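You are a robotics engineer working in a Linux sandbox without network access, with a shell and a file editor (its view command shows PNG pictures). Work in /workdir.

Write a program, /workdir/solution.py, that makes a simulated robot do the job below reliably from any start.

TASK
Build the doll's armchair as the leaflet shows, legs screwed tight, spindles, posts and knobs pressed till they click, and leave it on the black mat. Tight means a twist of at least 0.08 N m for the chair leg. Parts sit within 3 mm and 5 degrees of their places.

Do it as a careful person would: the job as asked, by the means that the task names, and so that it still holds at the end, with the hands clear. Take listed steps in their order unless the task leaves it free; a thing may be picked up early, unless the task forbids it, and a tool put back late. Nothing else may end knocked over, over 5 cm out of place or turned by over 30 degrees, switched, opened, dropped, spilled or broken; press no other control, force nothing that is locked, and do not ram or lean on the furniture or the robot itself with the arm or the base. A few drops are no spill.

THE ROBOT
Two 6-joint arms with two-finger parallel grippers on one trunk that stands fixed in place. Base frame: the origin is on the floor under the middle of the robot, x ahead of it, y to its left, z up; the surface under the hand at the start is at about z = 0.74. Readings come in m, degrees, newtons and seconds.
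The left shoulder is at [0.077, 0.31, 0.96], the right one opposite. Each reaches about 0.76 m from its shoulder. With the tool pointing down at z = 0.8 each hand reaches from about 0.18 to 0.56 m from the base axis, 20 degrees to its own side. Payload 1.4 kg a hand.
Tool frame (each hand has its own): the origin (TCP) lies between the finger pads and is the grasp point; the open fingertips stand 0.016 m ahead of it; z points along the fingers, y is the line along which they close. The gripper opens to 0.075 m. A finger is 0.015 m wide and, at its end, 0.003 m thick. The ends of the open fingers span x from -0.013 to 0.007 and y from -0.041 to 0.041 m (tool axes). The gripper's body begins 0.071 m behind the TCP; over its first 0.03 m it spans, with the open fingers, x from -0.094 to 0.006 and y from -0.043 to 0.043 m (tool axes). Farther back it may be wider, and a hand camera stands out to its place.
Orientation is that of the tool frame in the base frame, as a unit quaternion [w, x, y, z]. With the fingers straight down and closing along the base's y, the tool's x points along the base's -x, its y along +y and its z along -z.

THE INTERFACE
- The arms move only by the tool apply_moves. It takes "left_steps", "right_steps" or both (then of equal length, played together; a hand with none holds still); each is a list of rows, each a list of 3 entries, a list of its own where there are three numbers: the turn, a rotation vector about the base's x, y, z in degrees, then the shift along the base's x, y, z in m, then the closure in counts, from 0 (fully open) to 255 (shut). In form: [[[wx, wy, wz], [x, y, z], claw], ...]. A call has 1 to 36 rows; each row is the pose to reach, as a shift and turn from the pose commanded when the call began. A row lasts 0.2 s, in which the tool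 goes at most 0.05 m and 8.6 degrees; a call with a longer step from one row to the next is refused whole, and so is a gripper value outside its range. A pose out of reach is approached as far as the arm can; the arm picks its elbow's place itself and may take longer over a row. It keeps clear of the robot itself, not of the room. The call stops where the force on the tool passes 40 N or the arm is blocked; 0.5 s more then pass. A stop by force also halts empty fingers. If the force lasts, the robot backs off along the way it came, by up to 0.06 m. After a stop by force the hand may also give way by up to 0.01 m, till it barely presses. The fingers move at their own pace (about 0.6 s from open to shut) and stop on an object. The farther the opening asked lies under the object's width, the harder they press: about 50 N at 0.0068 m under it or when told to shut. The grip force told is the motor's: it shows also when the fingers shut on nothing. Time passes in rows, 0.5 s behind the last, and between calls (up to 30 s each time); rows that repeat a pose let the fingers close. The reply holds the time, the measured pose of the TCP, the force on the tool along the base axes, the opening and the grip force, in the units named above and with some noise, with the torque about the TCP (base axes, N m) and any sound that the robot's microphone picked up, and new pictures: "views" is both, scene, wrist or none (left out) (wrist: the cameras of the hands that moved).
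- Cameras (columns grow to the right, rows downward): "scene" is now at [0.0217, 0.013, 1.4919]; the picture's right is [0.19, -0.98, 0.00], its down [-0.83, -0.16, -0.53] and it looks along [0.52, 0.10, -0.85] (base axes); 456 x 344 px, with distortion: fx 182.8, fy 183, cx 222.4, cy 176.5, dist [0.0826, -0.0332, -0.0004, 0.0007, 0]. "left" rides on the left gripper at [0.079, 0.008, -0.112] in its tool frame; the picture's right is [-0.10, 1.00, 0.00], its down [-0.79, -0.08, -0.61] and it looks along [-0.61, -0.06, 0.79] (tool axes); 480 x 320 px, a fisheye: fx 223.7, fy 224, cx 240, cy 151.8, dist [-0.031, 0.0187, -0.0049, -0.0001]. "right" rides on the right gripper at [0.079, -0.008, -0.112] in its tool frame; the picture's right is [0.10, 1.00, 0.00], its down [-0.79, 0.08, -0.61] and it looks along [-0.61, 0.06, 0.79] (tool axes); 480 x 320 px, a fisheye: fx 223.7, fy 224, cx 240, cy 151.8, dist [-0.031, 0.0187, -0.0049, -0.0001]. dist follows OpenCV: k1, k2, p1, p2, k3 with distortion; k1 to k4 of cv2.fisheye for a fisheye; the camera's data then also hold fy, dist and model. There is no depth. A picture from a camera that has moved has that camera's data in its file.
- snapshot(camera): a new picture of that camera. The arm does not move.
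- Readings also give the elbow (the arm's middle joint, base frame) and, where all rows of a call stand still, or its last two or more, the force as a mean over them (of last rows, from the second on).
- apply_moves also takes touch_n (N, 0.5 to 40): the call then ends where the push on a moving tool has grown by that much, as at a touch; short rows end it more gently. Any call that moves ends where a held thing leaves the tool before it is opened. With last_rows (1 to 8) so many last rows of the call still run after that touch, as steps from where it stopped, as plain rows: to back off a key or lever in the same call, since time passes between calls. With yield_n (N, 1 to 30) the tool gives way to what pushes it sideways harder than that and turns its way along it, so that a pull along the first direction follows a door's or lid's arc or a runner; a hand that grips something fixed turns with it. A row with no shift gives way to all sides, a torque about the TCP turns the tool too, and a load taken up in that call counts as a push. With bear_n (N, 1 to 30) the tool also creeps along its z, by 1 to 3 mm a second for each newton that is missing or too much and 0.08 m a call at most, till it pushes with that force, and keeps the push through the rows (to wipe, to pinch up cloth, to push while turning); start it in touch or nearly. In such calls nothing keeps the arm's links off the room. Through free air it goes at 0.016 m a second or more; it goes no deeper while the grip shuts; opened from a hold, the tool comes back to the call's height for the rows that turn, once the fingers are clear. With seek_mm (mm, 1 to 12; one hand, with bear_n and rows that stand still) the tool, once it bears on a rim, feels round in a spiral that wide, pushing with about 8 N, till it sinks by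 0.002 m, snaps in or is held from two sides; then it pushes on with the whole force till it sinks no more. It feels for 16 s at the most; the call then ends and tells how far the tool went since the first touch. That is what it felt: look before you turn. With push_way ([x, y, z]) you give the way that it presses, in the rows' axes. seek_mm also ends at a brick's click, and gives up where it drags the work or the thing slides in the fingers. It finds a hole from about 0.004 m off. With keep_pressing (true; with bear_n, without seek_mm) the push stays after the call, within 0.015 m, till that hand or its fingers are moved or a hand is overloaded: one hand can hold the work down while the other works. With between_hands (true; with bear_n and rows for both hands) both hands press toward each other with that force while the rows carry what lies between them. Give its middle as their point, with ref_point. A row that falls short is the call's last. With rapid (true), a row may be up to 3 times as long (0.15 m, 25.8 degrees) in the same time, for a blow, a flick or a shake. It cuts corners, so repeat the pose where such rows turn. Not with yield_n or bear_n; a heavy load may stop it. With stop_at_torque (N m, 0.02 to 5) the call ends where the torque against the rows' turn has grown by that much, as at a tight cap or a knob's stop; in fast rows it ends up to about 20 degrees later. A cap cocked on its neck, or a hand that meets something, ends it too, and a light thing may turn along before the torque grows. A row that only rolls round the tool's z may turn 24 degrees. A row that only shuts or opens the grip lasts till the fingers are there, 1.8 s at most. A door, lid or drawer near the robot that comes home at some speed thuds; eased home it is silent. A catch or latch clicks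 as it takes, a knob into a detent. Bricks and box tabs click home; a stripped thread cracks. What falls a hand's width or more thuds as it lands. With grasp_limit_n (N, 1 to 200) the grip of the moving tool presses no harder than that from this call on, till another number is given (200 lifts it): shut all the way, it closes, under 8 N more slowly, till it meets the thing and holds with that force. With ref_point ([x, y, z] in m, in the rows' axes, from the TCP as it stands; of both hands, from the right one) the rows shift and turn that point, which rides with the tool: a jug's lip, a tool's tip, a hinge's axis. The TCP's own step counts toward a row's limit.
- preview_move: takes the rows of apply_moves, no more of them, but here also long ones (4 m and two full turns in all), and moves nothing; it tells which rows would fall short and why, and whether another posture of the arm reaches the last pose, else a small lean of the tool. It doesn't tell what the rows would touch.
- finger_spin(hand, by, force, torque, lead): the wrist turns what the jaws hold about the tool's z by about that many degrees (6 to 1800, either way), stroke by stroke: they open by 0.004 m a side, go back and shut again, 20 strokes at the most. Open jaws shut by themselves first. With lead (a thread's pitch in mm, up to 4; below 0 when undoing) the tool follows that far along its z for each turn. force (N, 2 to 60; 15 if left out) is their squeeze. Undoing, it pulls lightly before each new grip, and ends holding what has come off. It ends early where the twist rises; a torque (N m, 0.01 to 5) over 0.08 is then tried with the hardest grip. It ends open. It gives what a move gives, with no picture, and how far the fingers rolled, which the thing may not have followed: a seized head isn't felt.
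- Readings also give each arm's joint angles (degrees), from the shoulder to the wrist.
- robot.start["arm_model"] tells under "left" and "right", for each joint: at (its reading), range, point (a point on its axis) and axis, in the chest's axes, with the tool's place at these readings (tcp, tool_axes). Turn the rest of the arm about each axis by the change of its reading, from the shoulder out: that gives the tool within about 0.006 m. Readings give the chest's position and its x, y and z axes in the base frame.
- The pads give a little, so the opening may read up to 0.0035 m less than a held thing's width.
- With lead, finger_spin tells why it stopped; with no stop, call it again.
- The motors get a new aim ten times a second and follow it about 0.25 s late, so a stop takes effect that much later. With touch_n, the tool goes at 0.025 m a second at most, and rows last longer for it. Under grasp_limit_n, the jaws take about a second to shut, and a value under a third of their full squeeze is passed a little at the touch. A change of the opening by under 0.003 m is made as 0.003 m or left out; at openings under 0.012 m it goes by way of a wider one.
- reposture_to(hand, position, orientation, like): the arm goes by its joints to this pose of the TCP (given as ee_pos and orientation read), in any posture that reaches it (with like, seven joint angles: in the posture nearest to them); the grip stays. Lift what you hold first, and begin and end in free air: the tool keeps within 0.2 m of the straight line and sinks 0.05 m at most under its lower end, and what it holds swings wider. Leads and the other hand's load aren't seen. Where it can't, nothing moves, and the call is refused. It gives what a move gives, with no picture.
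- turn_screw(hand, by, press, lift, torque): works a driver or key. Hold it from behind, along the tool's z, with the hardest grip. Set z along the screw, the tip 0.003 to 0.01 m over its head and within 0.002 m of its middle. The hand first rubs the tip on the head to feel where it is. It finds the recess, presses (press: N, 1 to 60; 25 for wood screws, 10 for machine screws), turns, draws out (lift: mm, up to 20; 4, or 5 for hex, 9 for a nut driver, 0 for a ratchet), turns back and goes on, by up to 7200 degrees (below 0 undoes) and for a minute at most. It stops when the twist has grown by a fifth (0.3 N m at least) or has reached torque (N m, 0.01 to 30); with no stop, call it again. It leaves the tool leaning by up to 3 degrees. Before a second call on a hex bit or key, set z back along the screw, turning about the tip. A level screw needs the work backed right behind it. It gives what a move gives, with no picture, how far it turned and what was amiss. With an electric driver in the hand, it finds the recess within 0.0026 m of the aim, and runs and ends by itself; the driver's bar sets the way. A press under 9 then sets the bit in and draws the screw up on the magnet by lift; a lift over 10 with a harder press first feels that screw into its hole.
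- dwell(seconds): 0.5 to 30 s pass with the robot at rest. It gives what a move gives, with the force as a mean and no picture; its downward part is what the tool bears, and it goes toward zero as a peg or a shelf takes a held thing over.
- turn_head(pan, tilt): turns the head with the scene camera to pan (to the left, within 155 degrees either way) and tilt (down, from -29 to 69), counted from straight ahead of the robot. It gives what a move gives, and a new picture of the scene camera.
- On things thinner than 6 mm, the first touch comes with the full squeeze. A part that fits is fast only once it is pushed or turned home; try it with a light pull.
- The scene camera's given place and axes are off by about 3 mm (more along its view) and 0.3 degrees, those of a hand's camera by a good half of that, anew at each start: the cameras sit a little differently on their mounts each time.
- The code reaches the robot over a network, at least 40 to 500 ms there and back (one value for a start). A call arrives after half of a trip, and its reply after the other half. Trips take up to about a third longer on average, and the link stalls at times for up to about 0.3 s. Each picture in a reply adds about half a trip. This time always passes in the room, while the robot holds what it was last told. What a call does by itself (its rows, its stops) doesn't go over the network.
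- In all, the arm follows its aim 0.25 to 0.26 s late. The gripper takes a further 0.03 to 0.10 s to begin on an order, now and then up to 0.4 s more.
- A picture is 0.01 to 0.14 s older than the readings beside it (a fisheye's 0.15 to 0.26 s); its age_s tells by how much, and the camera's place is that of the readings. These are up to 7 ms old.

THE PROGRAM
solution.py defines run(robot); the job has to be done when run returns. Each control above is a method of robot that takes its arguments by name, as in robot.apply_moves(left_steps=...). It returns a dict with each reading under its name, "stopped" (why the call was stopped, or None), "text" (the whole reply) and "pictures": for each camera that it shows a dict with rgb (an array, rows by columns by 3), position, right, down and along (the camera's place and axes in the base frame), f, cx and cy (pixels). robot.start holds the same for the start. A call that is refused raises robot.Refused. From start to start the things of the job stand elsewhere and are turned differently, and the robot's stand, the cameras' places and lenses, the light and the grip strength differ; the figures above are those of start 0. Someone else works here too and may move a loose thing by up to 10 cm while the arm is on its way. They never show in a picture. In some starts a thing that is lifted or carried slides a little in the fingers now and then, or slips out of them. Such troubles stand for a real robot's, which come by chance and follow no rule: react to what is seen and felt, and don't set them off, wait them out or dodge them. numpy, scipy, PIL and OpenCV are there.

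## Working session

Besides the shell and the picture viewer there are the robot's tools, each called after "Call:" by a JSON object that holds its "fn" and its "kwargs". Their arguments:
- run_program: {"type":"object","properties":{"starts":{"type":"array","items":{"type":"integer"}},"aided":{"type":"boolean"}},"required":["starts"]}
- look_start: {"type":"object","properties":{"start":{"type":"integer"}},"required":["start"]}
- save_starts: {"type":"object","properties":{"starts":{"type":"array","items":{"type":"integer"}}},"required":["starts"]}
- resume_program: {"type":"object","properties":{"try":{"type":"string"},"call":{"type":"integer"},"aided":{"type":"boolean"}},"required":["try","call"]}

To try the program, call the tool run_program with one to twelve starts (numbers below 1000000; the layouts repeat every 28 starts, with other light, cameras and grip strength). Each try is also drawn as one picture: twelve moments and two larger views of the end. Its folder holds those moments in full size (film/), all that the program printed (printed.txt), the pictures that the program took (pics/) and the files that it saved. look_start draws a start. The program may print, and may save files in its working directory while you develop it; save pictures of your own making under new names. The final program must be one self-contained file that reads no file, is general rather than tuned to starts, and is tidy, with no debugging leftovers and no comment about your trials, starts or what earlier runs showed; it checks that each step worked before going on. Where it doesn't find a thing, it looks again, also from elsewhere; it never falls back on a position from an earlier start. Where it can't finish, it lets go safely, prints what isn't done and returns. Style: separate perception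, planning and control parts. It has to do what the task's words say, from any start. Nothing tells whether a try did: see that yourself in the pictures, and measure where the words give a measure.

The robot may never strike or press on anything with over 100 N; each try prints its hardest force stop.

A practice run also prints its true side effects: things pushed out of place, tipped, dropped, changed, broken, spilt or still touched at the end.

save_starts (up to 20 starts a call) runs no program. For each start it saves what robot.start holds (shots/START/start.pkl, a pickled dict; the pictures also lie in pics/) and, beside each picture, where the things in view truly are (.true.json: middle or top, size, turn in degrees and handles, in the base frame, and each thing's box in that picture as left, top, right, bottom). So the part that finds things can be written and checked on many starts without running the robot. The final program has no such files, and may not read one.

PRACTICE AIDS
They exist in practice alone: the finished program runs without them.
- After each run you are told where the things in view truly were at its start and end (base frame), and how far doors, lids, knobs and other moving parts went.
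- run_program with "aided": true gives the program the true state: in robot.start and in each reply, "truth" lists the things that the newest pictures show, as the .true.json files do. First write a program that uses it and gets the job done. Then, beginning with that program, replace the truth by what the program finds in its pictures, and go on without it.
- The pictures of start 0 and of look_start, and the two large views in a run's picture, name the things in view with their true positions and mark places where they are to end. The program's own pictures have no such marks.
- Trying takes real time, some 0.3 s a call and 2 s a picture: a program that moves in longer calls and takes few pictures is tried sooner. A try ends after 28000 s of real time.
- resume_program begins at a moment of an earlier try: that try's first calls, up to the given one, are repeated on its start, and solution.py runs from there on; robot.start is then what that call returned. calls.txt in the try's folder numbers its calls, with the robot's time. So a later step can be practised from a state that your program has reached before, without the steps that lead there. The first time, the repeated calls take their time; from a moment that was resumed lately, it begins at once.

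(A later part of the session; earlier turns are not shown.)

View /tmp/s.png

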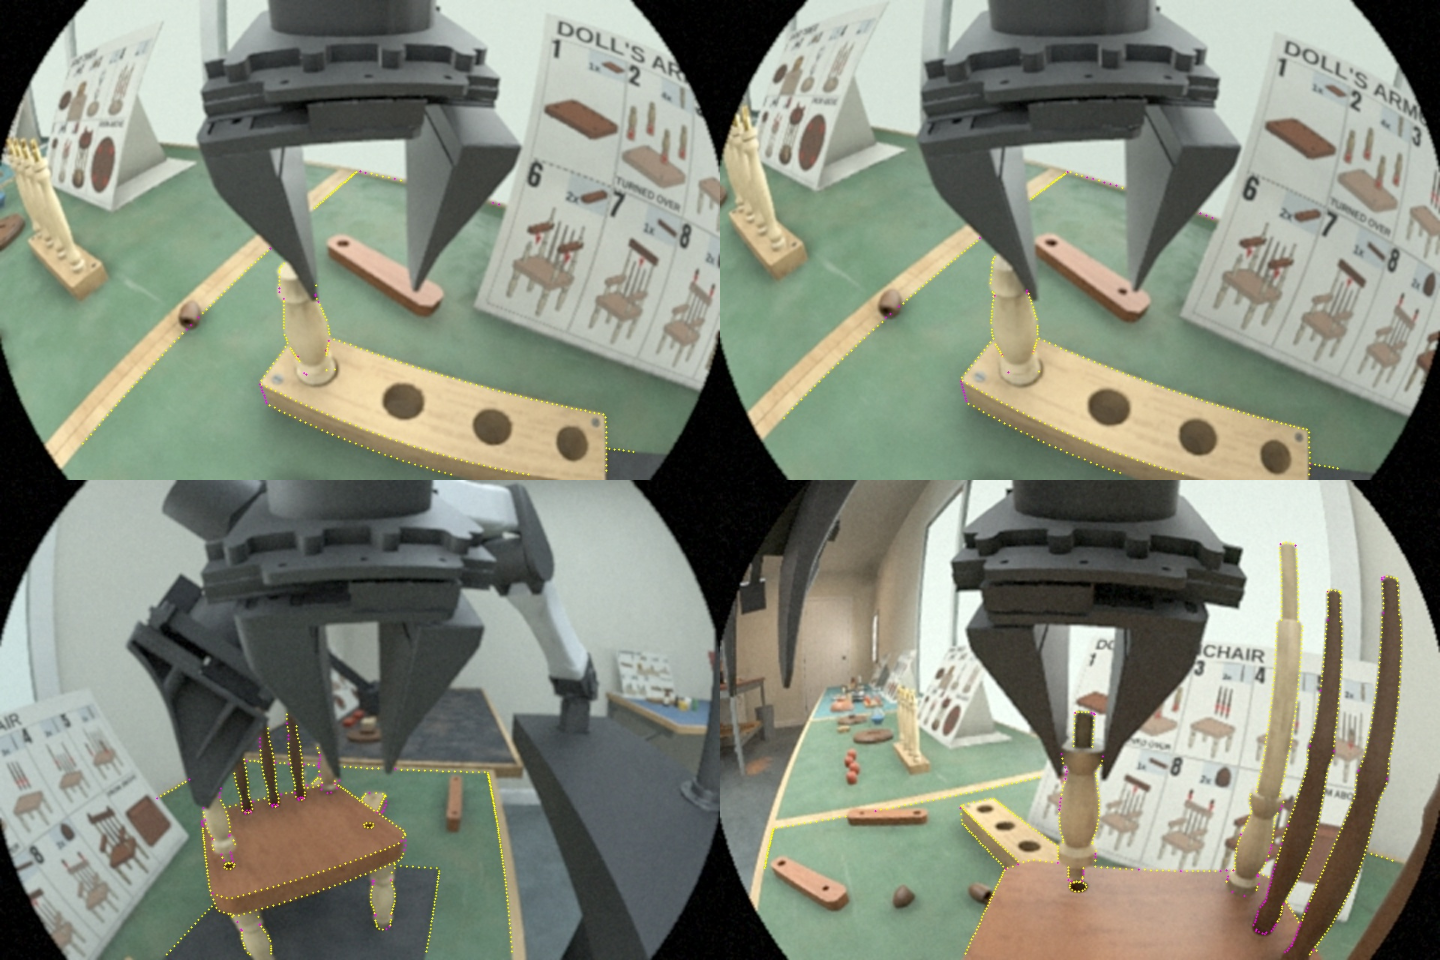

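```bash
cd /workdir && wc -l src/* && ls bak runs | tail -50 && cat tools/build.sh && cat exp.py
```

```text
   361 src/a_geometry.py
   131 src/b1_models.py
    76 src/b2_kinematics.py
   308 src/c_vision.py
   408 src/d_world.py
   148 src/e_planning.py
   497 src/f_grasping.py
   226 src/g_control.py
   143 src/h1_skills.py
   173 src/h2_finding.py
   226 src/h3_fitting.py
   191 src/i_job.py
  2888 total
014_start12
014_start18
014_start19
014_start20
014_start23
014_start25
014_start3
014_start7
014_start8
014_start9
015_start0
016_start0
017_start29
017_start31
017_start33
017_start35
017_start36
017_start37
017_start38
017_start42
017_start46
017_start47
017_start51
017_start53
018_start56
018_start58
018_start60
018_start61
018_start62
018_start63
018_start67
018_start68
018_start69
018_start71
018_start72
018_start81
019_start11
019_start4
020_start101
020_start104
020_start105
020_start106
020_start108
020_start109
020_start110
020_start111
020_start84
020_start86
020_start88
020_start98
#!/bin/bash
# build.sh [experiment.py [checkpoint.pkl]]
cd /workdir
if [ -z "$1" ]; then cat src/*.py > solution.py; else
{ cat src/*.py tools/dbg.py; if [ -n "$2" ]; then echo "STATE='$(base64 -w0 $2)'"; else echo "STATE=None"; fi; cat $1; } > solution.py; fi
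python3 -m py_compile solution.py && echo built
def note(*a): say('##', *a)
def wrap_method(cls, name, before=None, after=None):
    f = getattr(cls, name)
    def g(self, *a, **k):
        if before: before(self, *a, **k)
        r = f(self, *a, **k)
        if after: after(self, r, *a, **k)
        return r
    setattr(cls, name, g)
def where(p): return f"{p.name} {p.state} {p.middle.round(3)} x{heading(p.T[:3,0]):.0f} z{p.T[:3,2].round(2)}"
def rel(s, part, home):
    R = inverse(s.chair.T @ home) @ part.T
    return f"{part.name} pins {mm(carry(R, part.pins)).tolist()} tilt {rotvec_of(R[:3,:3]).round(1)} F {part.parent.force.round(1) if part.state=='held' else ''} click {s.rig.clicked}"
CUR = {}
def after_glide(s, r, hand, *poses, **k):
    status(s, hand, poses[-1])
    if CUR and hand.held is CUR['part']: say('  rel', rel(CUR['s'], CUR['part'], CUR['home']))
def after_exert(s, r, hand, force=None, *a, later=False, **k):
    if CUR and hand.held is CUR['part'] and not later: note('  push', None if force is None else -force[2], rel(CUR['s'], CUR['part'], CUR['home']), r or '')
wrap_method(Rig, 'glide', after=after_glide)
wrap_method(Rig, 'push', after=after_exert)
wrap_method(Rig, 'settle', after=lambda s, r, hand, T, *a, **k: say('  settle', r, rel(CUR['s'], CUR['part'], CUR['home']) if CUR and hand.held is CUR['part'] else mm(origin(hand.T) - origin(T))))
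wrap_method(Fitter, 'insert', before=lambda s, part, x: CUR.update(s=s, part=part, home=s.home_of(part, x)), after=lambda *a: CUR.clear())
wrap_method(Fitter, 'engage', after=lambda s, r, part, home, mouth: note(' engaged', mm(mouth), rel(s, part, home)))
wrap_method(Fitter, 'scrub', before=lambda s, part, home, mouth: note('  landed', mm(mouth), rel(s, part, home)), after=lambda s, r, part, home, mouth: note('  scrubbed', rel(s, part, home)))
wrap_method(Fitter, 'screw', after=lambda s, r, leg, x: note(' screwed', leg.turned, where(s.chair)))
wrap_method(Skills, 'take', after=lambda s, r, hand, grip, part, *a: note(' took', hand.side, '' if grip.square else 'askew', where(part), 'lean %.0f' % angle_between(hand.T[:3, 2], DOWN), 'w', mm(hand.width)))
wrap_method(Skills, 'put_down', after=lambda s, r, part, place: note(' put down', where(part)))
wrap_method(Finder, 'inspect', after=lambda s, r, part, guess: note(' inspect', carry(guess, part.shapes[0].centre).round(3), r, where(part) if r else part.name))
wrap_method(Job, 'recover', before=lambda s, t: (note('TROUBLE', t, ' < '.join(f.name for f in traceback.extract_tb(t.__traceback__)[::-1] if f.name != 'g')), CUR.clear()))
wrap_method(Job, 'mount', after=lambda s, r, x: checkpoint(s, '## mounted ' + x.name))
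for _n in ('carry_by_leg', 'stand_up'):
    wrap_method(Fitter, _n, before=lambda s, t, _n=_n: note(_n, t.hand.side, 'tipped', t.tipped, 'to', tw(t.path[-1])), after=lambda s, r, t: (note(' chair', tw(s.chair.T)), checkpoint(JOB[0], 'turned')))
def after_identify(w, r, part, view, guesses):
    say('identify', '%.2f' % r, where(part)); os.makedirs('look', exist_ok=True)
    cv2.imwrite(f"look/{DBG['n']:04d}_{part.name}.jpg", overlay(Outline(view, w.assembly(part), w.scene(view))))
wrap_method(World, 'identify', after=after_identify)
JOB = []
def run(robot):
    DBG['robot'] = robot
    job = None
    try:
        if robot.start['time_s'] > 0:
            DBG['n'], old = loads(base64.b64decode(STATE))
            job = revive(old); JOB.append(job)
        else:
            job = Job(Rig(robot, World(robot.start))); JOB.append(job)
            job.get_ready(); checkpoint(job, '## ready')
        body(job)
    except Exception:
        note('FAILED', traceback.format_exc())
    try:
        job.clear_away(); note('undone', job.left_undone())
    except Exception:
        note('FAILED', traceback.format_exc())
    pickle.dump(DBG['log'], open('log.pkl', 'wb')); note('END cpu %.0f' % time.process_time())
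def revive(old): return Job(old.rig)
class TooLong(Exception): pass
_c2 = Rig.call
def call2(self, control, **kw):
    if DBG['t'] > LIMIT[0]: LIMIT[0] = 1e9; raise TooLong()
    return _c2(self, control, **kw)
Rig.call = call2; LIMIT = [3300]
def body(job):
    try: job.assemble()
    except Stuck as t: note('GIVING UP', t); CUR.clear()
```

```bash
cd /workdir && cat src/f_grasping.py
```

```text
# ======================================================================================
# Planning: how to hold each part, where to set it down for a new grip, and where to look from.
# ======================================================================================

BACK_OFF = 0.048
LIFT = 0.035
FINGER_GAP = 0.009
RELEASE_GAP = 0.005
REGRIP_COST = 3.0
AWKWARD = 1.0
GOOD_ENOUGH = 0.25


class Grip(NamedTuple):
    """The tool's pose on a part. A grip that is not square to the part serves only to move it to a better place."""
    pose: np.ndarray
    width: float
    cost: float
    square: bool = True


class Site(NamedTuple):
    """Where a part is taken or left: its pose, how far it must rise to be free, and the fingers' gap to it."""
    pose: np.ndarray
    lift: float
    gap: float = FINGER_GAP
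    cost: float = 0.0


class Move(NamedTuple):
    """One carry. The poses are the part's, turned about its axis to suit the grip."""
    hand: Hand
    grip: Grip
    source: Site
    target: Site
    last: bool


def grip_on(point, width, cost, lean, bearing=0, pad=(-2, 0, 4)):
    """The tool, leaning from a part's -z towards a bearing, with a point of its pads at a point of the part."""
    return Grip(tool_pose(millimetres(point), bearing, lean) @ pose(-millimetres(pad)), width / 1000, cost)


def rod_grips(name, *holds):
    """Grips round a turned part. A hold is a height, a cost and some leans; the steep leans are for a part that lies."""
    shape, grips = SHAPES[name][0], []
    for height, cost, leans in holds:
        radius = 1000 * shape.radius_at(height / 1000)
        for lean in leans:
            pad = (-1, 0, 18 - radius if abs(lean) >= 60 else 4)
            grips.append(grip_on((0, 0, height), 2 * radius, cost + (abs(lean - 10) / 50) ** 2, lean, pad=pad))
    housing = Thing("housing", HOUSING, np.eye(4))
    return [grip for grip in grips if housing.clearance(carry(inverse(grip.pose), shape.probes[:, :3])).min() > 0.008]


def board_grips(points, width, bearings, leans):
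    """Grips across a board, with the fingertips just above its underside."""
    return [grip_on((x, y, 2.5 + 16 * math.cos(math.radians(lean)) + 5 * math.sin(math.radians(abs(lean)))), width,
                    cost + (abs(lean - 10) / 50) ** 2, lean, bearing, pad=(0, 0, 0))
            for x, y, cost in points for lean in leans for bearing in bearings]


GRIPS = {"leg": rod_grips("leg", (56, 0, (0, 15, 30, 45, 60, 90, -90))),
         "spindle": rod_grips("spindle", (118, 0, (-20, 10, 20, 30, 40, 50, 60)), (60, 0.3, (70, 90, -90))),
         "tall post": rod_grips("tall post", (132, 0, (-20, 10, 20, 30, 40, 50, 60)), (85, 0.3, (70, 90, -90))),
         "short post": rod_grips("short post", (64, 0, (-20, 10, 20, 30, 40, 50, 60)), (38, 0.3, (70, 90, -90))),
         "arm": board_grips([(-8, 0, 0), (-28, 0, 1), (22, 0, 1), (-48, 0, 2), (48, 0, 2)], 28, (0, 180), (-20, 0, 20, 30, 37, 43, 49)),
         "crest": board_grips([(0, 0, 0)] + mirrored([(0, 30, 1), (0, 62, 2)]), 20, (90,), (-20, 0, 20, 30, 40, 49, 60)),
         "knob": [grip_on((0, 0, 10.5), 19, ((abs(lean) - 50) / 50) ** 2, lean, pad=(-1, 0, 11 if abs(lean) <= 60 else 8.5))
                  for lean in (30, 45, 60, 75, 90, 105, 120, -60, -75, -90, -105)]}
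SPINS = {name: turns(2, np.arange(0, 360, SYMMETRY[name] or 15)) for name in SHAPES}


def strain(hand, q):
    """How awkward a posture is; infinite if the arm cannot take it. Postures in which there has just been trouble count as awkward."""
    free = leeway(q)
    awkward = 3 / np.maximum(free, 1) + 0.15 * (q[..., 5] / 90) ** 2 + 0.3 * (q[..., 4] / 70) ** 2
    for shunned in hand.shunned:
        awkward += np.exp(-((q - shunned) ** 2).sum(-1) / 15 ** 2)
    return np.where(free > 2, awkward, np.inf)


def tightness(room):
    return np.where(room > 0.001, 0.004 / np.maximum(room, 0.001), np.inf)


def stations(tools, lift):
    """For tool poses at a site: those, the poses backed off along the fingers, and the lifted ones."""
    return np.array([tools, tools @ shift(z=-BACK_OFF / 2), tools @ shift(z=-BACK_OFF), shift(z=lift / 2) @ tools, shift(z=lift) @ tools])


def posture_cost(hand, q):
    """What the postures at the stations of a site cost. At the site itself, the joints need room for corrections."""
    return strain(hand, q).max(0) + (5 / leeway(q[0]).clip(1)) ** 2


def rough_cost(hand, tools, lift):
    """About what it costs to take or leave a part with these tool poses if nothing is in the way."""
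    lowest = carry(tools, millimetres([(98, 0, -100), (-94, 0, -63), (0, 43, -63), (0, -43, -63), (0, 0, 14)]))[..., 2].min(-1)
    cost = np.full(len(tools), np.inf)
    on = lowest > TABLE
    cost[on] = posture_cost(hand, hand.rough_joints(stations(tools[on], lift)[::2])) + tightness(0.03)
    return cost


def best_hold(world, part, hand, grip, site):
    """The cost of holding a part like this at a site, and the site with the turn of the part and the gap that suit best."""
    poses = site.pose @ SPINS[part.name]
    poses, best = poses[np.isfinite(rough_cost(hand, poses @ grip.pose, site.lift))], (np.inf, site)
    tools = stations(poses @ grip.pose, site.lift)
    rough = posture_cost(hand, hand.joints_for(tools)) + tightness(0.03) if len(poses) else []
    for gap, extra in ((site.gap, 0), (0.45 * site.gap, 1.0)):
        if len(poses) and best[0] > rough.min() + extra:
            space = Space(world, hand, grip.width + 2 * gap, world.assembly(part), others=[], bare=True)
            room = space.clearance_at(tools.reshape(-1, 4, 4)).reshape(tools.shape[:2]).min(0)
            cost = rough + extra + tightness(room) - tightness(0.03)
            best = min(best, (cost.min(), site._replace(pose=poses[cost.argmin()], gap=gap)), key=lambda hold: hold[0])
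    return best


def resting_places(world, part):
    """Free places on the bench where a part may be set down, in all its turns: the handiest ones, and some near where it is."""
    shape, sites = part.shapes[0], []
    things = [thing for thing in world.surroundings() if thing not in (part, world.mat, world.bench, world.border)]
    spots = vec([(x, y, TABLE + 0.01) for x in np.arange(0.255, 0.6, 0.035) for y in np.arange(-0.42, 0.43, 0.035)])
    off_mat = np.abs(carry(inverse(world.station.T), spots)[:, :2]).max(1) - MAT_SIDE / 2
    spots = spots[world.on_bench(spots, max(shape.radius + 0.02, 0.06)) & (np.abs(off_mat) > min(shape.radius, 0.02))]
    room = np.min([np.linalg.norm(spots[:, None, :2] - carry(thing.T, thing.probes[:, :3])[:, :2], axis=-1).min(1)
                   for thing in things], axis=0) - shape.radius
    costs = 0.02 / np.maximum(room + 0.03, 0.001) + np.abs(spots[:, 0] - 0.35) + np.abs(np.abs(spots[:, 1]) - 0.15)
    for i in np.union1d(np.argsort(costs)[:28], np.argsort(costs + 10 * np.linalg.norm(spots - part.middle, axis=1))[:8]):
        for rest in RESTS[part.name][:3 if part.name in ("leg", "knob") else 1]:
            for yaw in np.arange(0, 360, 360 if upright_turning(part, rest) else 30):
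                sites.append(Site(shift(*spots[i, :2], world.floor_at(spots[i])) @ turn(z=yaw) @ rest, LIFT, cost=costs[i]))
    room = clearance(carry_probes(np.array([site.pose for site in sites]), part.probes), things)
    return [site for site, free in zip(sites, room) if free > 0.018]


def askew_grips(world, hand, part):
    """The freest grips from above on a part that lies hemmed in, whichever way it points."""
    size, along = np.ptp(part.probes[:, :3], axis=0).max(), part.T[:3, :3] @ part.lengthwise
    points = [part.middle + share * size * along for share in ((-0.25, 0, 0.25) if size > 0.05 else (0,))]
    attitudes = list(itertools.product(range(-150, 151, 10), (-30, -20, -10, 0, 5, 10, 15, 20, 25, 35), (0, 10, -10)))
    tools = np.array([tool_pose(point, bearing, lean) @ turn(x=aslant) @ shift(-0.002) for point in points for bearing, lean, aslant in attitudes])
    tips = millimetres(mirrored([(5, 18, 16), (-5, 18, 16)]))
    rise = world.floor_at(part.middle) + 0.0025 - carry(tools, tips)[..., 2].min(1)
    tools[:, :3, 3] += tools[:, :3, 2] * (rise / tools[:, 2, 2])[:, None]
    balls = carry_probes(inverse(tools) @ part.T, part.probes)
    widths = 2 * ((np.abs(balls[..., 1]) + balls[..., 3]) * (np.abs(balls[..., 0] + 0.004) < 0.013)).max(1)
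    cost = np.where(widths < 0.048, rough_cost(hand, tools, LIFT) + 10 * np.abs(tools[:, 2, 1]), np.inf)
    tools, widths, cost = (values[np.isfinite(cost)] for values in (tools, widths, cost))
    if len(tools):
        space = Space(world, hand, np.median(widths) + FINGER_GAP, [part], others=[], bare=True)
        cost += tightness(space.clearance_at(stations(tools, LIFT)[::2].reshape(-1, 4, 4)).reshape(3, -1).min(0))
    return [Grip(inverse(part.T) @ tools[i], widths[i], 4.0, False) for i in np.argsort(cost)[:4] if np.isfinite(cost[i])]


class Holds:
    """What it costs to hold a part in each way at some sites, the first being where it is. Guesses are made exact as needed."""

    def __init__(self, world, part):
        self.world, self.part, held = world, part, part.state == "held"
        self.options = [(part.parent, part.grip._replace(pose=inverse(part.local), cost=0))] if held else []
        self.options += [(hand, grip) for hand in world.hands for grip in GRIPS[part.name]]
        if part.state == "loose":
            self.options += [(hand, grip) for hand in world.hands for grip in askew_grips(world, hand, part)]
        self.sites, self.costs, self.exact = [], np.zeros((len(self.options), 0)), {}
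        self.add([Site(part.T, LIFT)])
        if held:
            self.costs[0, 0], self.costs[1:, 0], self.exact[0, 0] = -1, np.inf, self.sites[0]

    def add(self, sites):
        """Take up more sites. Gives their numbers."""
        poses = np.array([site.pose for site in sites])[:, None] @ SPINS[self.part.name]
        guesses = [rough_cost(hand, (poses @ grip.pose).reshape(-1, 4, 4), sites[0].lift).reshape(len(sites), -1).min(1)
                   + grip.cost / 2 + GOOD_ENOUGH for hand, grip in self.options]
        self.sites, self.costs = self.sites + sites, np.hstack([self.costs, guesses])
        return np.arange(len(self.sites))[-len(sites):]

    def are_exact(self, *entries):
        """Whether the costs of these pairs of option and site are exact. If not, one more of them is made so."""
        for option, site in entries:
            if (option, site) not in self.exact:
                cost, self.exact[option, site] = best_hold(self.world, self.part, *self.options[option], self.sites[site])
                self.costs[option, site] = cost + self.options[option][1].cost / 2
                return False
        return True

    def move(self, option, site, last):
        return Move(*self.options[option], self.exact[option, 0], self.exact[option, site], last)

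    def direct(self, *sites):
        """The least cost of keeping one grip at these sites, and that option."""
        while True:
            total = self.costs[:, sites].sum(1)
            if not np.isfinite(total.min()) or self.are_exact(*[(total.argmin(), site) for site in sites]):
                return total.min(), total.argmin()

    def detour(self, places, target=None, limit=np.inf):
        """The best carry to a place from which a new grip leads on, to a target if one is given; None if that costs over a limit."""
        distances = [length(origin(place.pose) - self.part.position) for place in places]
        risks = np.outer([1 if grip.square else 20 for _, grip in self.options], distances)
        extra, places = vec([place.cost for place in places]), self.add(places)
        while True:
            there = self.costs[:, :1] + self.costs[:, places] + risks
            onward = self.costs[:, places] + (0 if target is None else self.costs[:, [target]])
            total = there.min(0) + np.minimum(onward.min(0), 30 + extra) + extra
            best = total.argmin()
            first, second = there[:, best].argmin(), onward[:, best].argmin()
            if total[best] >= limit:
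                return None
            if self.are_exact((first, 0), (second, target or 0), (first, places[best]), (second, places[best])):
                return self.move(first, places[best], False)


def plan_carry(world, part, target):
    """The first carry on the best way to a site: straight there, or by a place for a new grip. A held part keeps its grip."""
    holds = Holds(world, part)
    target = holds.add([target])[0]
    holds.costs[[not grip.square for _, grip in holds.options], target] = np.inf
    cost, option = holds.direct(0, target)
    if cost > REGRIP_COST + 2 and np.isfinite(holds.direct(target)[0]):
        if move := holds.detour(resting_places(world, part), target, cost - REGRIP_COST):
            return move
    if np.isfinite(cost):
        return holds.move(option, target, True)
    if part.state == "held":
        return Move(part.parent, part.grip, Site(part.T, LIFT), Site(part.taken_from, LIFT), False)
    raise Stuck(f"no way to bring the {part.name} to its place")


def plan_clearing(world, part):
    """A carry to a better place for a loose part that the built chair would make hard to get at; None if that is of no use."""
    holds, later = Holds(world, part), world.foreseen()
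    if part.state != "held" and not Holds(later, part).direct(0)[0] > holds.direct(0)[0] + 1.5:
        return None
    later.parts += [other for other in world.parts if other not in later.parts]
    return holds.detour([place for place in resting_places(later, part) if length(origin(place.pose) - world.station.position) > 0.22])


def viewpoint(world, hand, point, others=None, distance=0.2, across=None, part=None):
    """A free tool pose from which a hand's camera sees a point, or a part that is there; if a direction is given, from across that."""
    tools, costs = [], []
    for bearing, elevation, aside, reach in itertools.product(range(-120, 121, 15), (20, 35, 50, 65, 80), (-25, 0, 25), (0.85, 1.1, 1.4)):
        T = tool_pose((0, 0, 0), bearing + aside, max(72 - elevation, 2))
        sight = tool_pose((0, 0, 0), bearing, 90 - elevation)[:3, 2]
        tools.append(pose(point - distance * reach * sight - carry(T, origin(hand.camera.local))) @ T)
        alike = 0 if across is None else math.cos(math.radians(bearing - heading(across))) ** 2
        costs.append(2 * reach + 1.5 * alike + abs(elevation - 40) / 50 + abs(aside) / 200)
    tools = np.array(tools)
    costs += strain(hand, hand.rough_joints(tools)) + 0.3 * np.linalg.norm(origin(tools) - hand.position, axis=1)
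    costs[origin(tools)[:, 2] < TABLE + 0.055] = np.inf
    space = Space(world, hand, others=others)
    hiding = [thing for thing in space.obstacles if part not in thing.lineage() and thing.clearance(point[None])[0] > 0.001]
    around, best, most = point + np.outer(np.linspace(-0.005, 0.009, 5), (0, 0, 1)), None, 0
    for some in np.array_split(np.argsort(costs), 25):
        some = some[np.isfinite(costs[some])]
        for T in tools[some][space.clearance_at(tools[some]) > 0.02] if len(some) else []:
            count = in_sight(origin(T @ hand.camera.local), around, hiding).sum()
            if count == len(around):
                return T
            if count > most:
                best, most = T, count
    return best


def plan_strokes(world, leg):
    """The hand, the grip and the widest range of turns in which a leg on its stud can be turned."""
    angles, plans = np.arange(0, 360, 5), []
    for hand, grip in itertools.product(world.hands, GRIPS["leg"][:4]):
        tools = leg.T @ turns(2, angles) @ grip.pose
        q = hand.rough_joints(np.array([tools, tools @ shift(z=-0.02)]))
        free = (leeway(q) > 4).all(0) & (np.abs(q[0, :, 4]) < 65) & (q[0, :, 2] > 44)
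        space = Space(world, hand, grip.width + 2 * FINGER_GAP, [leg], others=[], bare=True)
        free[free] = space.clearance_at(tools[free]) > 0.012
        for first in np.flatnonzero(free & ~np.roll(free, 1)):
            span = angles[np.roll(free, -first).argmin() - 1]
            used = min(span, 170)
            plans.append((used / (1 + grip.cost), hand, grip, angles[first] + (span + used) / 2, used))
    for _, hand, grip, first, span in sorted(plans, key=lambda plan: -plan[0]):
        angles = [angle for angle in np.arange(first, first - span - 1, -5)
                  if leeway(hand.joints_for(leg.T @ turn(z=angle) @ grip.pose)) > 3]
        runs = np.split(angles, np.flatnonzero(np.diff(angles) < -5) + 1)
        run = max(runs, key=len)
        if len(run) > max(4, span / 10):
            return hand, grip, run[0], run[0] - run[-1]
    raise Stuck("no room to turn a leg")


# ======================================================================================
# Planning: turning the chair over. By a leg it is laid on its side; by the seat's edge it is stood up.
# ======================================================================================

CHAIR_MIDDLE = millimetres(0, 0, -20)
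CHAIR_WEIGHT = 3.3
HOVER = 0.015
FORK_OPENING = 0.04
SIDES = (0, 90, 180, 270)


# Ways to hold the chair by a leg: the height on the leg, how far out on the pads, the lean, and the torque that the pads bear.
LEG_HOLDS = [(54, 4, lean, 0.14) for lean in (-60, -45, 45, 60)] + [(14, 9, lean, 0.22) for lean in (-45, -30, 40, 50)]


class Turnover(NamedTuple):
    """A carry of the chair along a path of its poses. If it is stood up, it ends on two feet, tipped by some degrees."""
    cost: float
    hand: Hand
    grip: Grip
    path: np.ndarray
    tipped: float = 0.0


def cheapest(options):
    return sorted((option for option in options if np.isfinite(option.cost)), key=lambda option: option.cost)


def hovering(world, rotations, middles):
    """Poses of the chair, turned like this and with its middle over these points, in which it just touches the mat."""
    balls = world.balls(world.chair)
    poses = rotations.copy()
    poses[..., :2, 3] = middles[..., :2] - (rotations[..., :3, :3] @ CHAIR_MIDDLE)[..., :2]
    poses[..., 2, 3] = MAT_TOP - (rotations[..., 2, :3] @ balls[:, :3].T - balls[:, 3]).min(-1)
    return poses


def turnover_paths(world, rotvec, ends, swivels, swivel_first):
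    """Paths on which the chair turns about one of its own axes, swivels about the vertical and comes to end points."""
    share = np.linspace(0, 1, 13)
    moved, tipped = np.clip([2.4 * share - 0.2, 2 * share - 1] if swivel_first else [1.2 * share - 0.1] * 2, 0, 1)
    start = carry(world.chair.T, CHAIR_MIDDLE)
    tips = np.array([pose(rotation=world.chair.T[:3, :3]) @ turn(*rotvec * part) for part in tipped])
    paths = hovering(world, turns(2, np.outer(swivels, moved)) @ tips, start + (ends - start)[:, None] * moved[:, None])
    paths[:, 0] = world.chair.T
    paths[:, 1:-1, 2, 3] += HOVER + 0.025 * (1 - tipped[1:-1]) * swivel_first
    return paths


def path_costs(hand, grip, paths):
    """How awkward it is to carry the chair along each of some paths."""
    q = hand.rough_joints(np.concatenate([paths[:, :1] @ grip.pose @ shift(z=-BACK_OFF), paths @ grip.pose], 1))
    steps = np.abs(np.diff(q, axis=1)).max((1, 2))
    return strain(hand, q).max(1) + (6 / leeway(q).min(1).clip(1)) ** 2 + np.where(steps < 50, steps / 100, np.inf)


def swinging_torques(grip, paths):
    """The greatest torque with which the chair's weight swings it between the pads, on each of some paths."""
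    return CHAIR_WEIGHT * np.abs(np.cross(carry(inverse(grip.pose), CHAIR_MIDDLE), (paths @ grip.pose)[..., 2, :3])[..., 1]).max(1)


def is_free(world, option, exits):
    """Whether the hand and the chair touch nothing on a path, nor the hand when it is backed off at some of its poses."""
    space = Space(world, option.hand, option.grip.width + 2 * FINGER_GAP, world.assembly(world.chair), others=[], bare=True)
    tools = option.path @ option.grip.pose
    if space.clearance_at(np.concatenate([tools, tools[exits] @ shift(z=-BACK_OFF)])).min() < 0.006:
        return False
    room = clearance(carry_probes(option.path, world.balls(world.chair)), space.obstacles)
    return room[1:].min() > min(0.01, room[0] - 0.001)


def stances(world):
    """Upright poses of the chair with all its feet on the mat, and how hard the rest of the job is in each."""
    offsets = np.linspace(-0.044, 0.044, 9)
    middles = vec([world.station.position + (x, y, 0) for x in offsets for y in offsets])
    yaws = turns(2, np.arange(-75, 61, 15))
    poses = hovering(world, np.repeat(yaws, len(middles), 0), np.tile(middles, (len(yaws), 1)))
    feet = carry(inverse(world.station.T) @ poses, millimetres([(x, y, 0) for x, y in STUDS]))
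    edge = MAT_SIDE / 2 - np.abs(feet[..., :2]).max((1, 2))
    poses, costs = poses[edge > 0.016][::2], 0.02 / edge[edge > 0.016][::2]
    for seating in sum(UPPER_SEATINGS[1:], []):
        places, hardness = (poses @ seating.pose)[:, None] @ SPINS[seating.name][::3], []
        for hand, grip in itertools.product(world.hands, GRIPS[seating.name]):
            if grip.cost < AWKWARD:
                cost = rough_cost(hand, (places @ grip.pose).reshape(-1, 4, 4), seating.mouths[0] + 0.02)
                hardness.append(cost.reshape(len(poses), -1).min(1) + grip.cost + 2 * (hand is not world.hand_for(seating.name)))
        costs += np.min(hardness, axis=0).clip(0, 20) / 2
    return poses, costs


def lying_side(chair):
    """For the chair on its side: the bearing, in its own axes, of the seat's edge that is uppermost."""
    return 90 * round(heading(chair.T[2, :3]) / 90) % 360


def tipped_back(side, angle):
    """The upright chair, in its own axes, tipped so that one side rises and the feet of the other stay down."""
    return turn_about(turn(z=side)[:3, :3] @ millimetres(-70 if side % 180 else -63, 0, -118), turn(z=side - 90)[:3, 0] * angle)


def lowering(chair, tool, side, tipped):
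    """The chair's pose on its four feet, and the tool's way there while the raised edge of the seat rests on one finger."""
    poses = chair @ inverse(tipped_back(side, tipped)) @ np.array([tipped_back(side, angle) for angle in np.linspace(tipped, 0, 4)])
    edge = carry(poses, turn(z=side)[:3, 0][None] * 0.08 + (0, 0, -0.018))[:, 0]
    return poses[-1], [shift(z=tipped / 5000) @ pose(point - edge[0]) @ tool for point in edge[1:]]


def landings(world, goals, side):
    """The free ways to set the chair on two feet by one edge of its seat, the best first. Their paths are the last pose alone."""
    rim, (poses, costs), options = turn(z=side) @ shift(0.074 if side % 180 else 0.067, 0, -0.009), goals, []
    for hand in world.hands:
        space = Space(world, hand, FORK_OPENING, world.assembly(world.chair), others=[], bare=True)
        for slant, roll, tipped in itertools.product((-20, 0, 20), (90, -90), (12, 20, 24)):
            grip, tilt = Grip(rim @ turn(z=slant) @ turn(y=-90) @ turn(z=roll), 0.018, abs(slant) / 40), tipped_back(side, tipped)
            low = lowering(tilt, tilt @ grip.pose, side, tipped)[1][-1]
            tools = poses[:, None] @ np.array([tilt @ grip.pose, low, low @ shift(z=-0.035)])
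            cost = costs + grip.cost + tipped / 30 + strain(hand, hand.rough_joints(tools)).max(1)
            some = np.argsort(cost)[:min(30, np.isfinite(cost).sum())]
            room = space.clearance_at(tools[some].reshape(-1, 4, 4)).reshape(-1, 3).min(1)
            options += [Turnover(cost[i] + extra, hand, grip, poses[i:i + 1] @ tilt, tipped)
                        for i, extra in zip(some, 2 * tightness(room - 0.004))]
    return cheapest(options)


def plan_standing(world, ways, tried=120):
    """How to stand up the chair that lies on its side, by one of the first so many landings; None if there is no way."""
    options = []
    for way in ways[:tried]:
        end = way.path[-1]
        rotvec = swing(end[2, :3], world.chair.T[2, :3])
        swivels = wrap(heading(end[:3, 0]) - heading((world.chair.T @ turn(*rotvec))[:3, 0])) + vec(0, 360, -360)
        swivels = swivels[np.abs(swivels) < 215]
        paths = turnover_paths(world, rotvec, np.tile(carry(end, CHAIR_MIDDLE), (len(swivels), 1)), swivels, True)
        costs = way.cost + path_costs(way.hand, way.grip, paths) / 2 + np.abs(swivels) / 300
        options += [way._replace(cost=cost, path=path) for cost, path in zip(costs, paths)]
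    return next((option for option in cheapest(options)[:tried // 3] if is_free(world, option, [0])), None)


def leg_carries(world, legs, rotvec):
    """Free ways, the best first, to take the chair by one of some legs to the mat's middle, tipping it about an axis of its own."""
    ends, swivels = map(vec, zip(*[(world.station.position + (x, y, 0), swivel) for x in (-0.035, 0, 0.035) for y in (-0.035, 0, 0.035)
                                   for swivel in range(-60, 61, 20)]))
    paths = turnover_paths(world, rotvec, ends, swivels, not rotvec.any())
    costs = np.abs(swivels) / 100 + 8 * np.linalg.norm(origin(paths[:, -1])[:, :2] - world.station.position[:2], axis=1)
    options, reached, upright = [], [], world.chair.T[2, 2] > 0
    for leg, hand in itertools.product(legs, world.hands):
        space = Space(world, hand, 0.023 + 2 * FINGER_GAP, [world.occupant(leg)], others=[], bare=True)
        for (height, depth, lean, bearable), bearing in itertools.product(LEG_HOLDS, range(0, 360, 15)):
            grip = grip_on((0, 0, height), 23, 0.3 * (lean < 0), lean + 180 * upright, bearing, (-2, 0, depth))
            grip = grip._replace(pose=leg.pose @ grip.pose)
            if space.clearance_at(stations(world.chair.T @ grip.pose, 0)[:3]).min() > 0.006:
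                risks = np.clip(6 * (swinging_torques(grip, paths) / bearable - 0.7), 0, 4)
                options += [Turnover(cost, hand, grip, path)
                            for cost, path in zip(costs + risks + grip.cost + path_costs(hand, grip, paths), paths)]
    for option in cheapest(options)[:400 * len(legs)]:
        if not any(np.allclose(option.path[-1], end) for end in reached) and is_free(world, option, [0, -1]):
            reached.append(option.path[-1])
            yield option


def plan_from(world, carried, plan, *arguments):
    """A plan for the chair as it will lie after some carry."""
    now, world.chair.local = world.chair.local, carried.path[-1]
    onward = plan(world, *arguments)
    world.chair.local = now
    return onward


def plan_laying(world, ways):
    """How best to lay the upturned chair on its side, given the landings for each side; None if there is no way.

    The chair hangs from the leg that its weight tightens.
    """
    plans = []
    for side in sorted((side for side in ways if ways[side]), key=lambda side: ways[side][0].cost):
        if plans and min(plan.cost for plan in plans) < ways[side][0].cost + 2:
            break
        downward, axis = turn(z=side + 180)[:3, 0], turn(z=side + 90)[:3, 0]
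        leg = min(LEG_SEATINGS, key=lambda seating: origin(seating.pose) @ (downward - axis))
        for tried, option in enumerate(leg_carries(world, [leg], axis * SIDE_ANGLE), 1):
            onward = plan_from(world, option, plan_standing, ways[side])
            plans += [option._replace(cost=option.cost + onward.cost)] if onward else []
            if tried == 12 or onward and tried >= 4:
                break
    return min(plans, key=lambda plan: plan.cost, default=None)


def plan_shifting(world, ways):
    """How to move the upturned chair to where it can be laid on its side; None if there is no way."""
    options = itertools.islice(leg_carries(world, LEG_SEATINGS, np.zeros(3)), 25)
    return next((option for option in options if plan_from(world, option, plan_laying, ways)), None)


def plan_turnover(world):
    """The next carry that brings the chair nearer to standing on the mat."""
    goals, upward = stances(world), world.chair.T[2, 2]
    if upward < -0.9:
        ways = {side: landings(world, goals, side) for side in SIDES}
        turnover = plan_laying(world, ways) or plan_shifting(world, ways)
    elif upward < 0.9:
        turnover = plan_standing(world, landings(world, goals, lying_side(world.chair)), 900)
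    else:
        turnover = next(leg_carries(world, LEG_SEATINGS, np.zeros(3)), None)
    if turnover is None:
        raise Stuck("no way to stand the chair on the mat")
    return turnover
```

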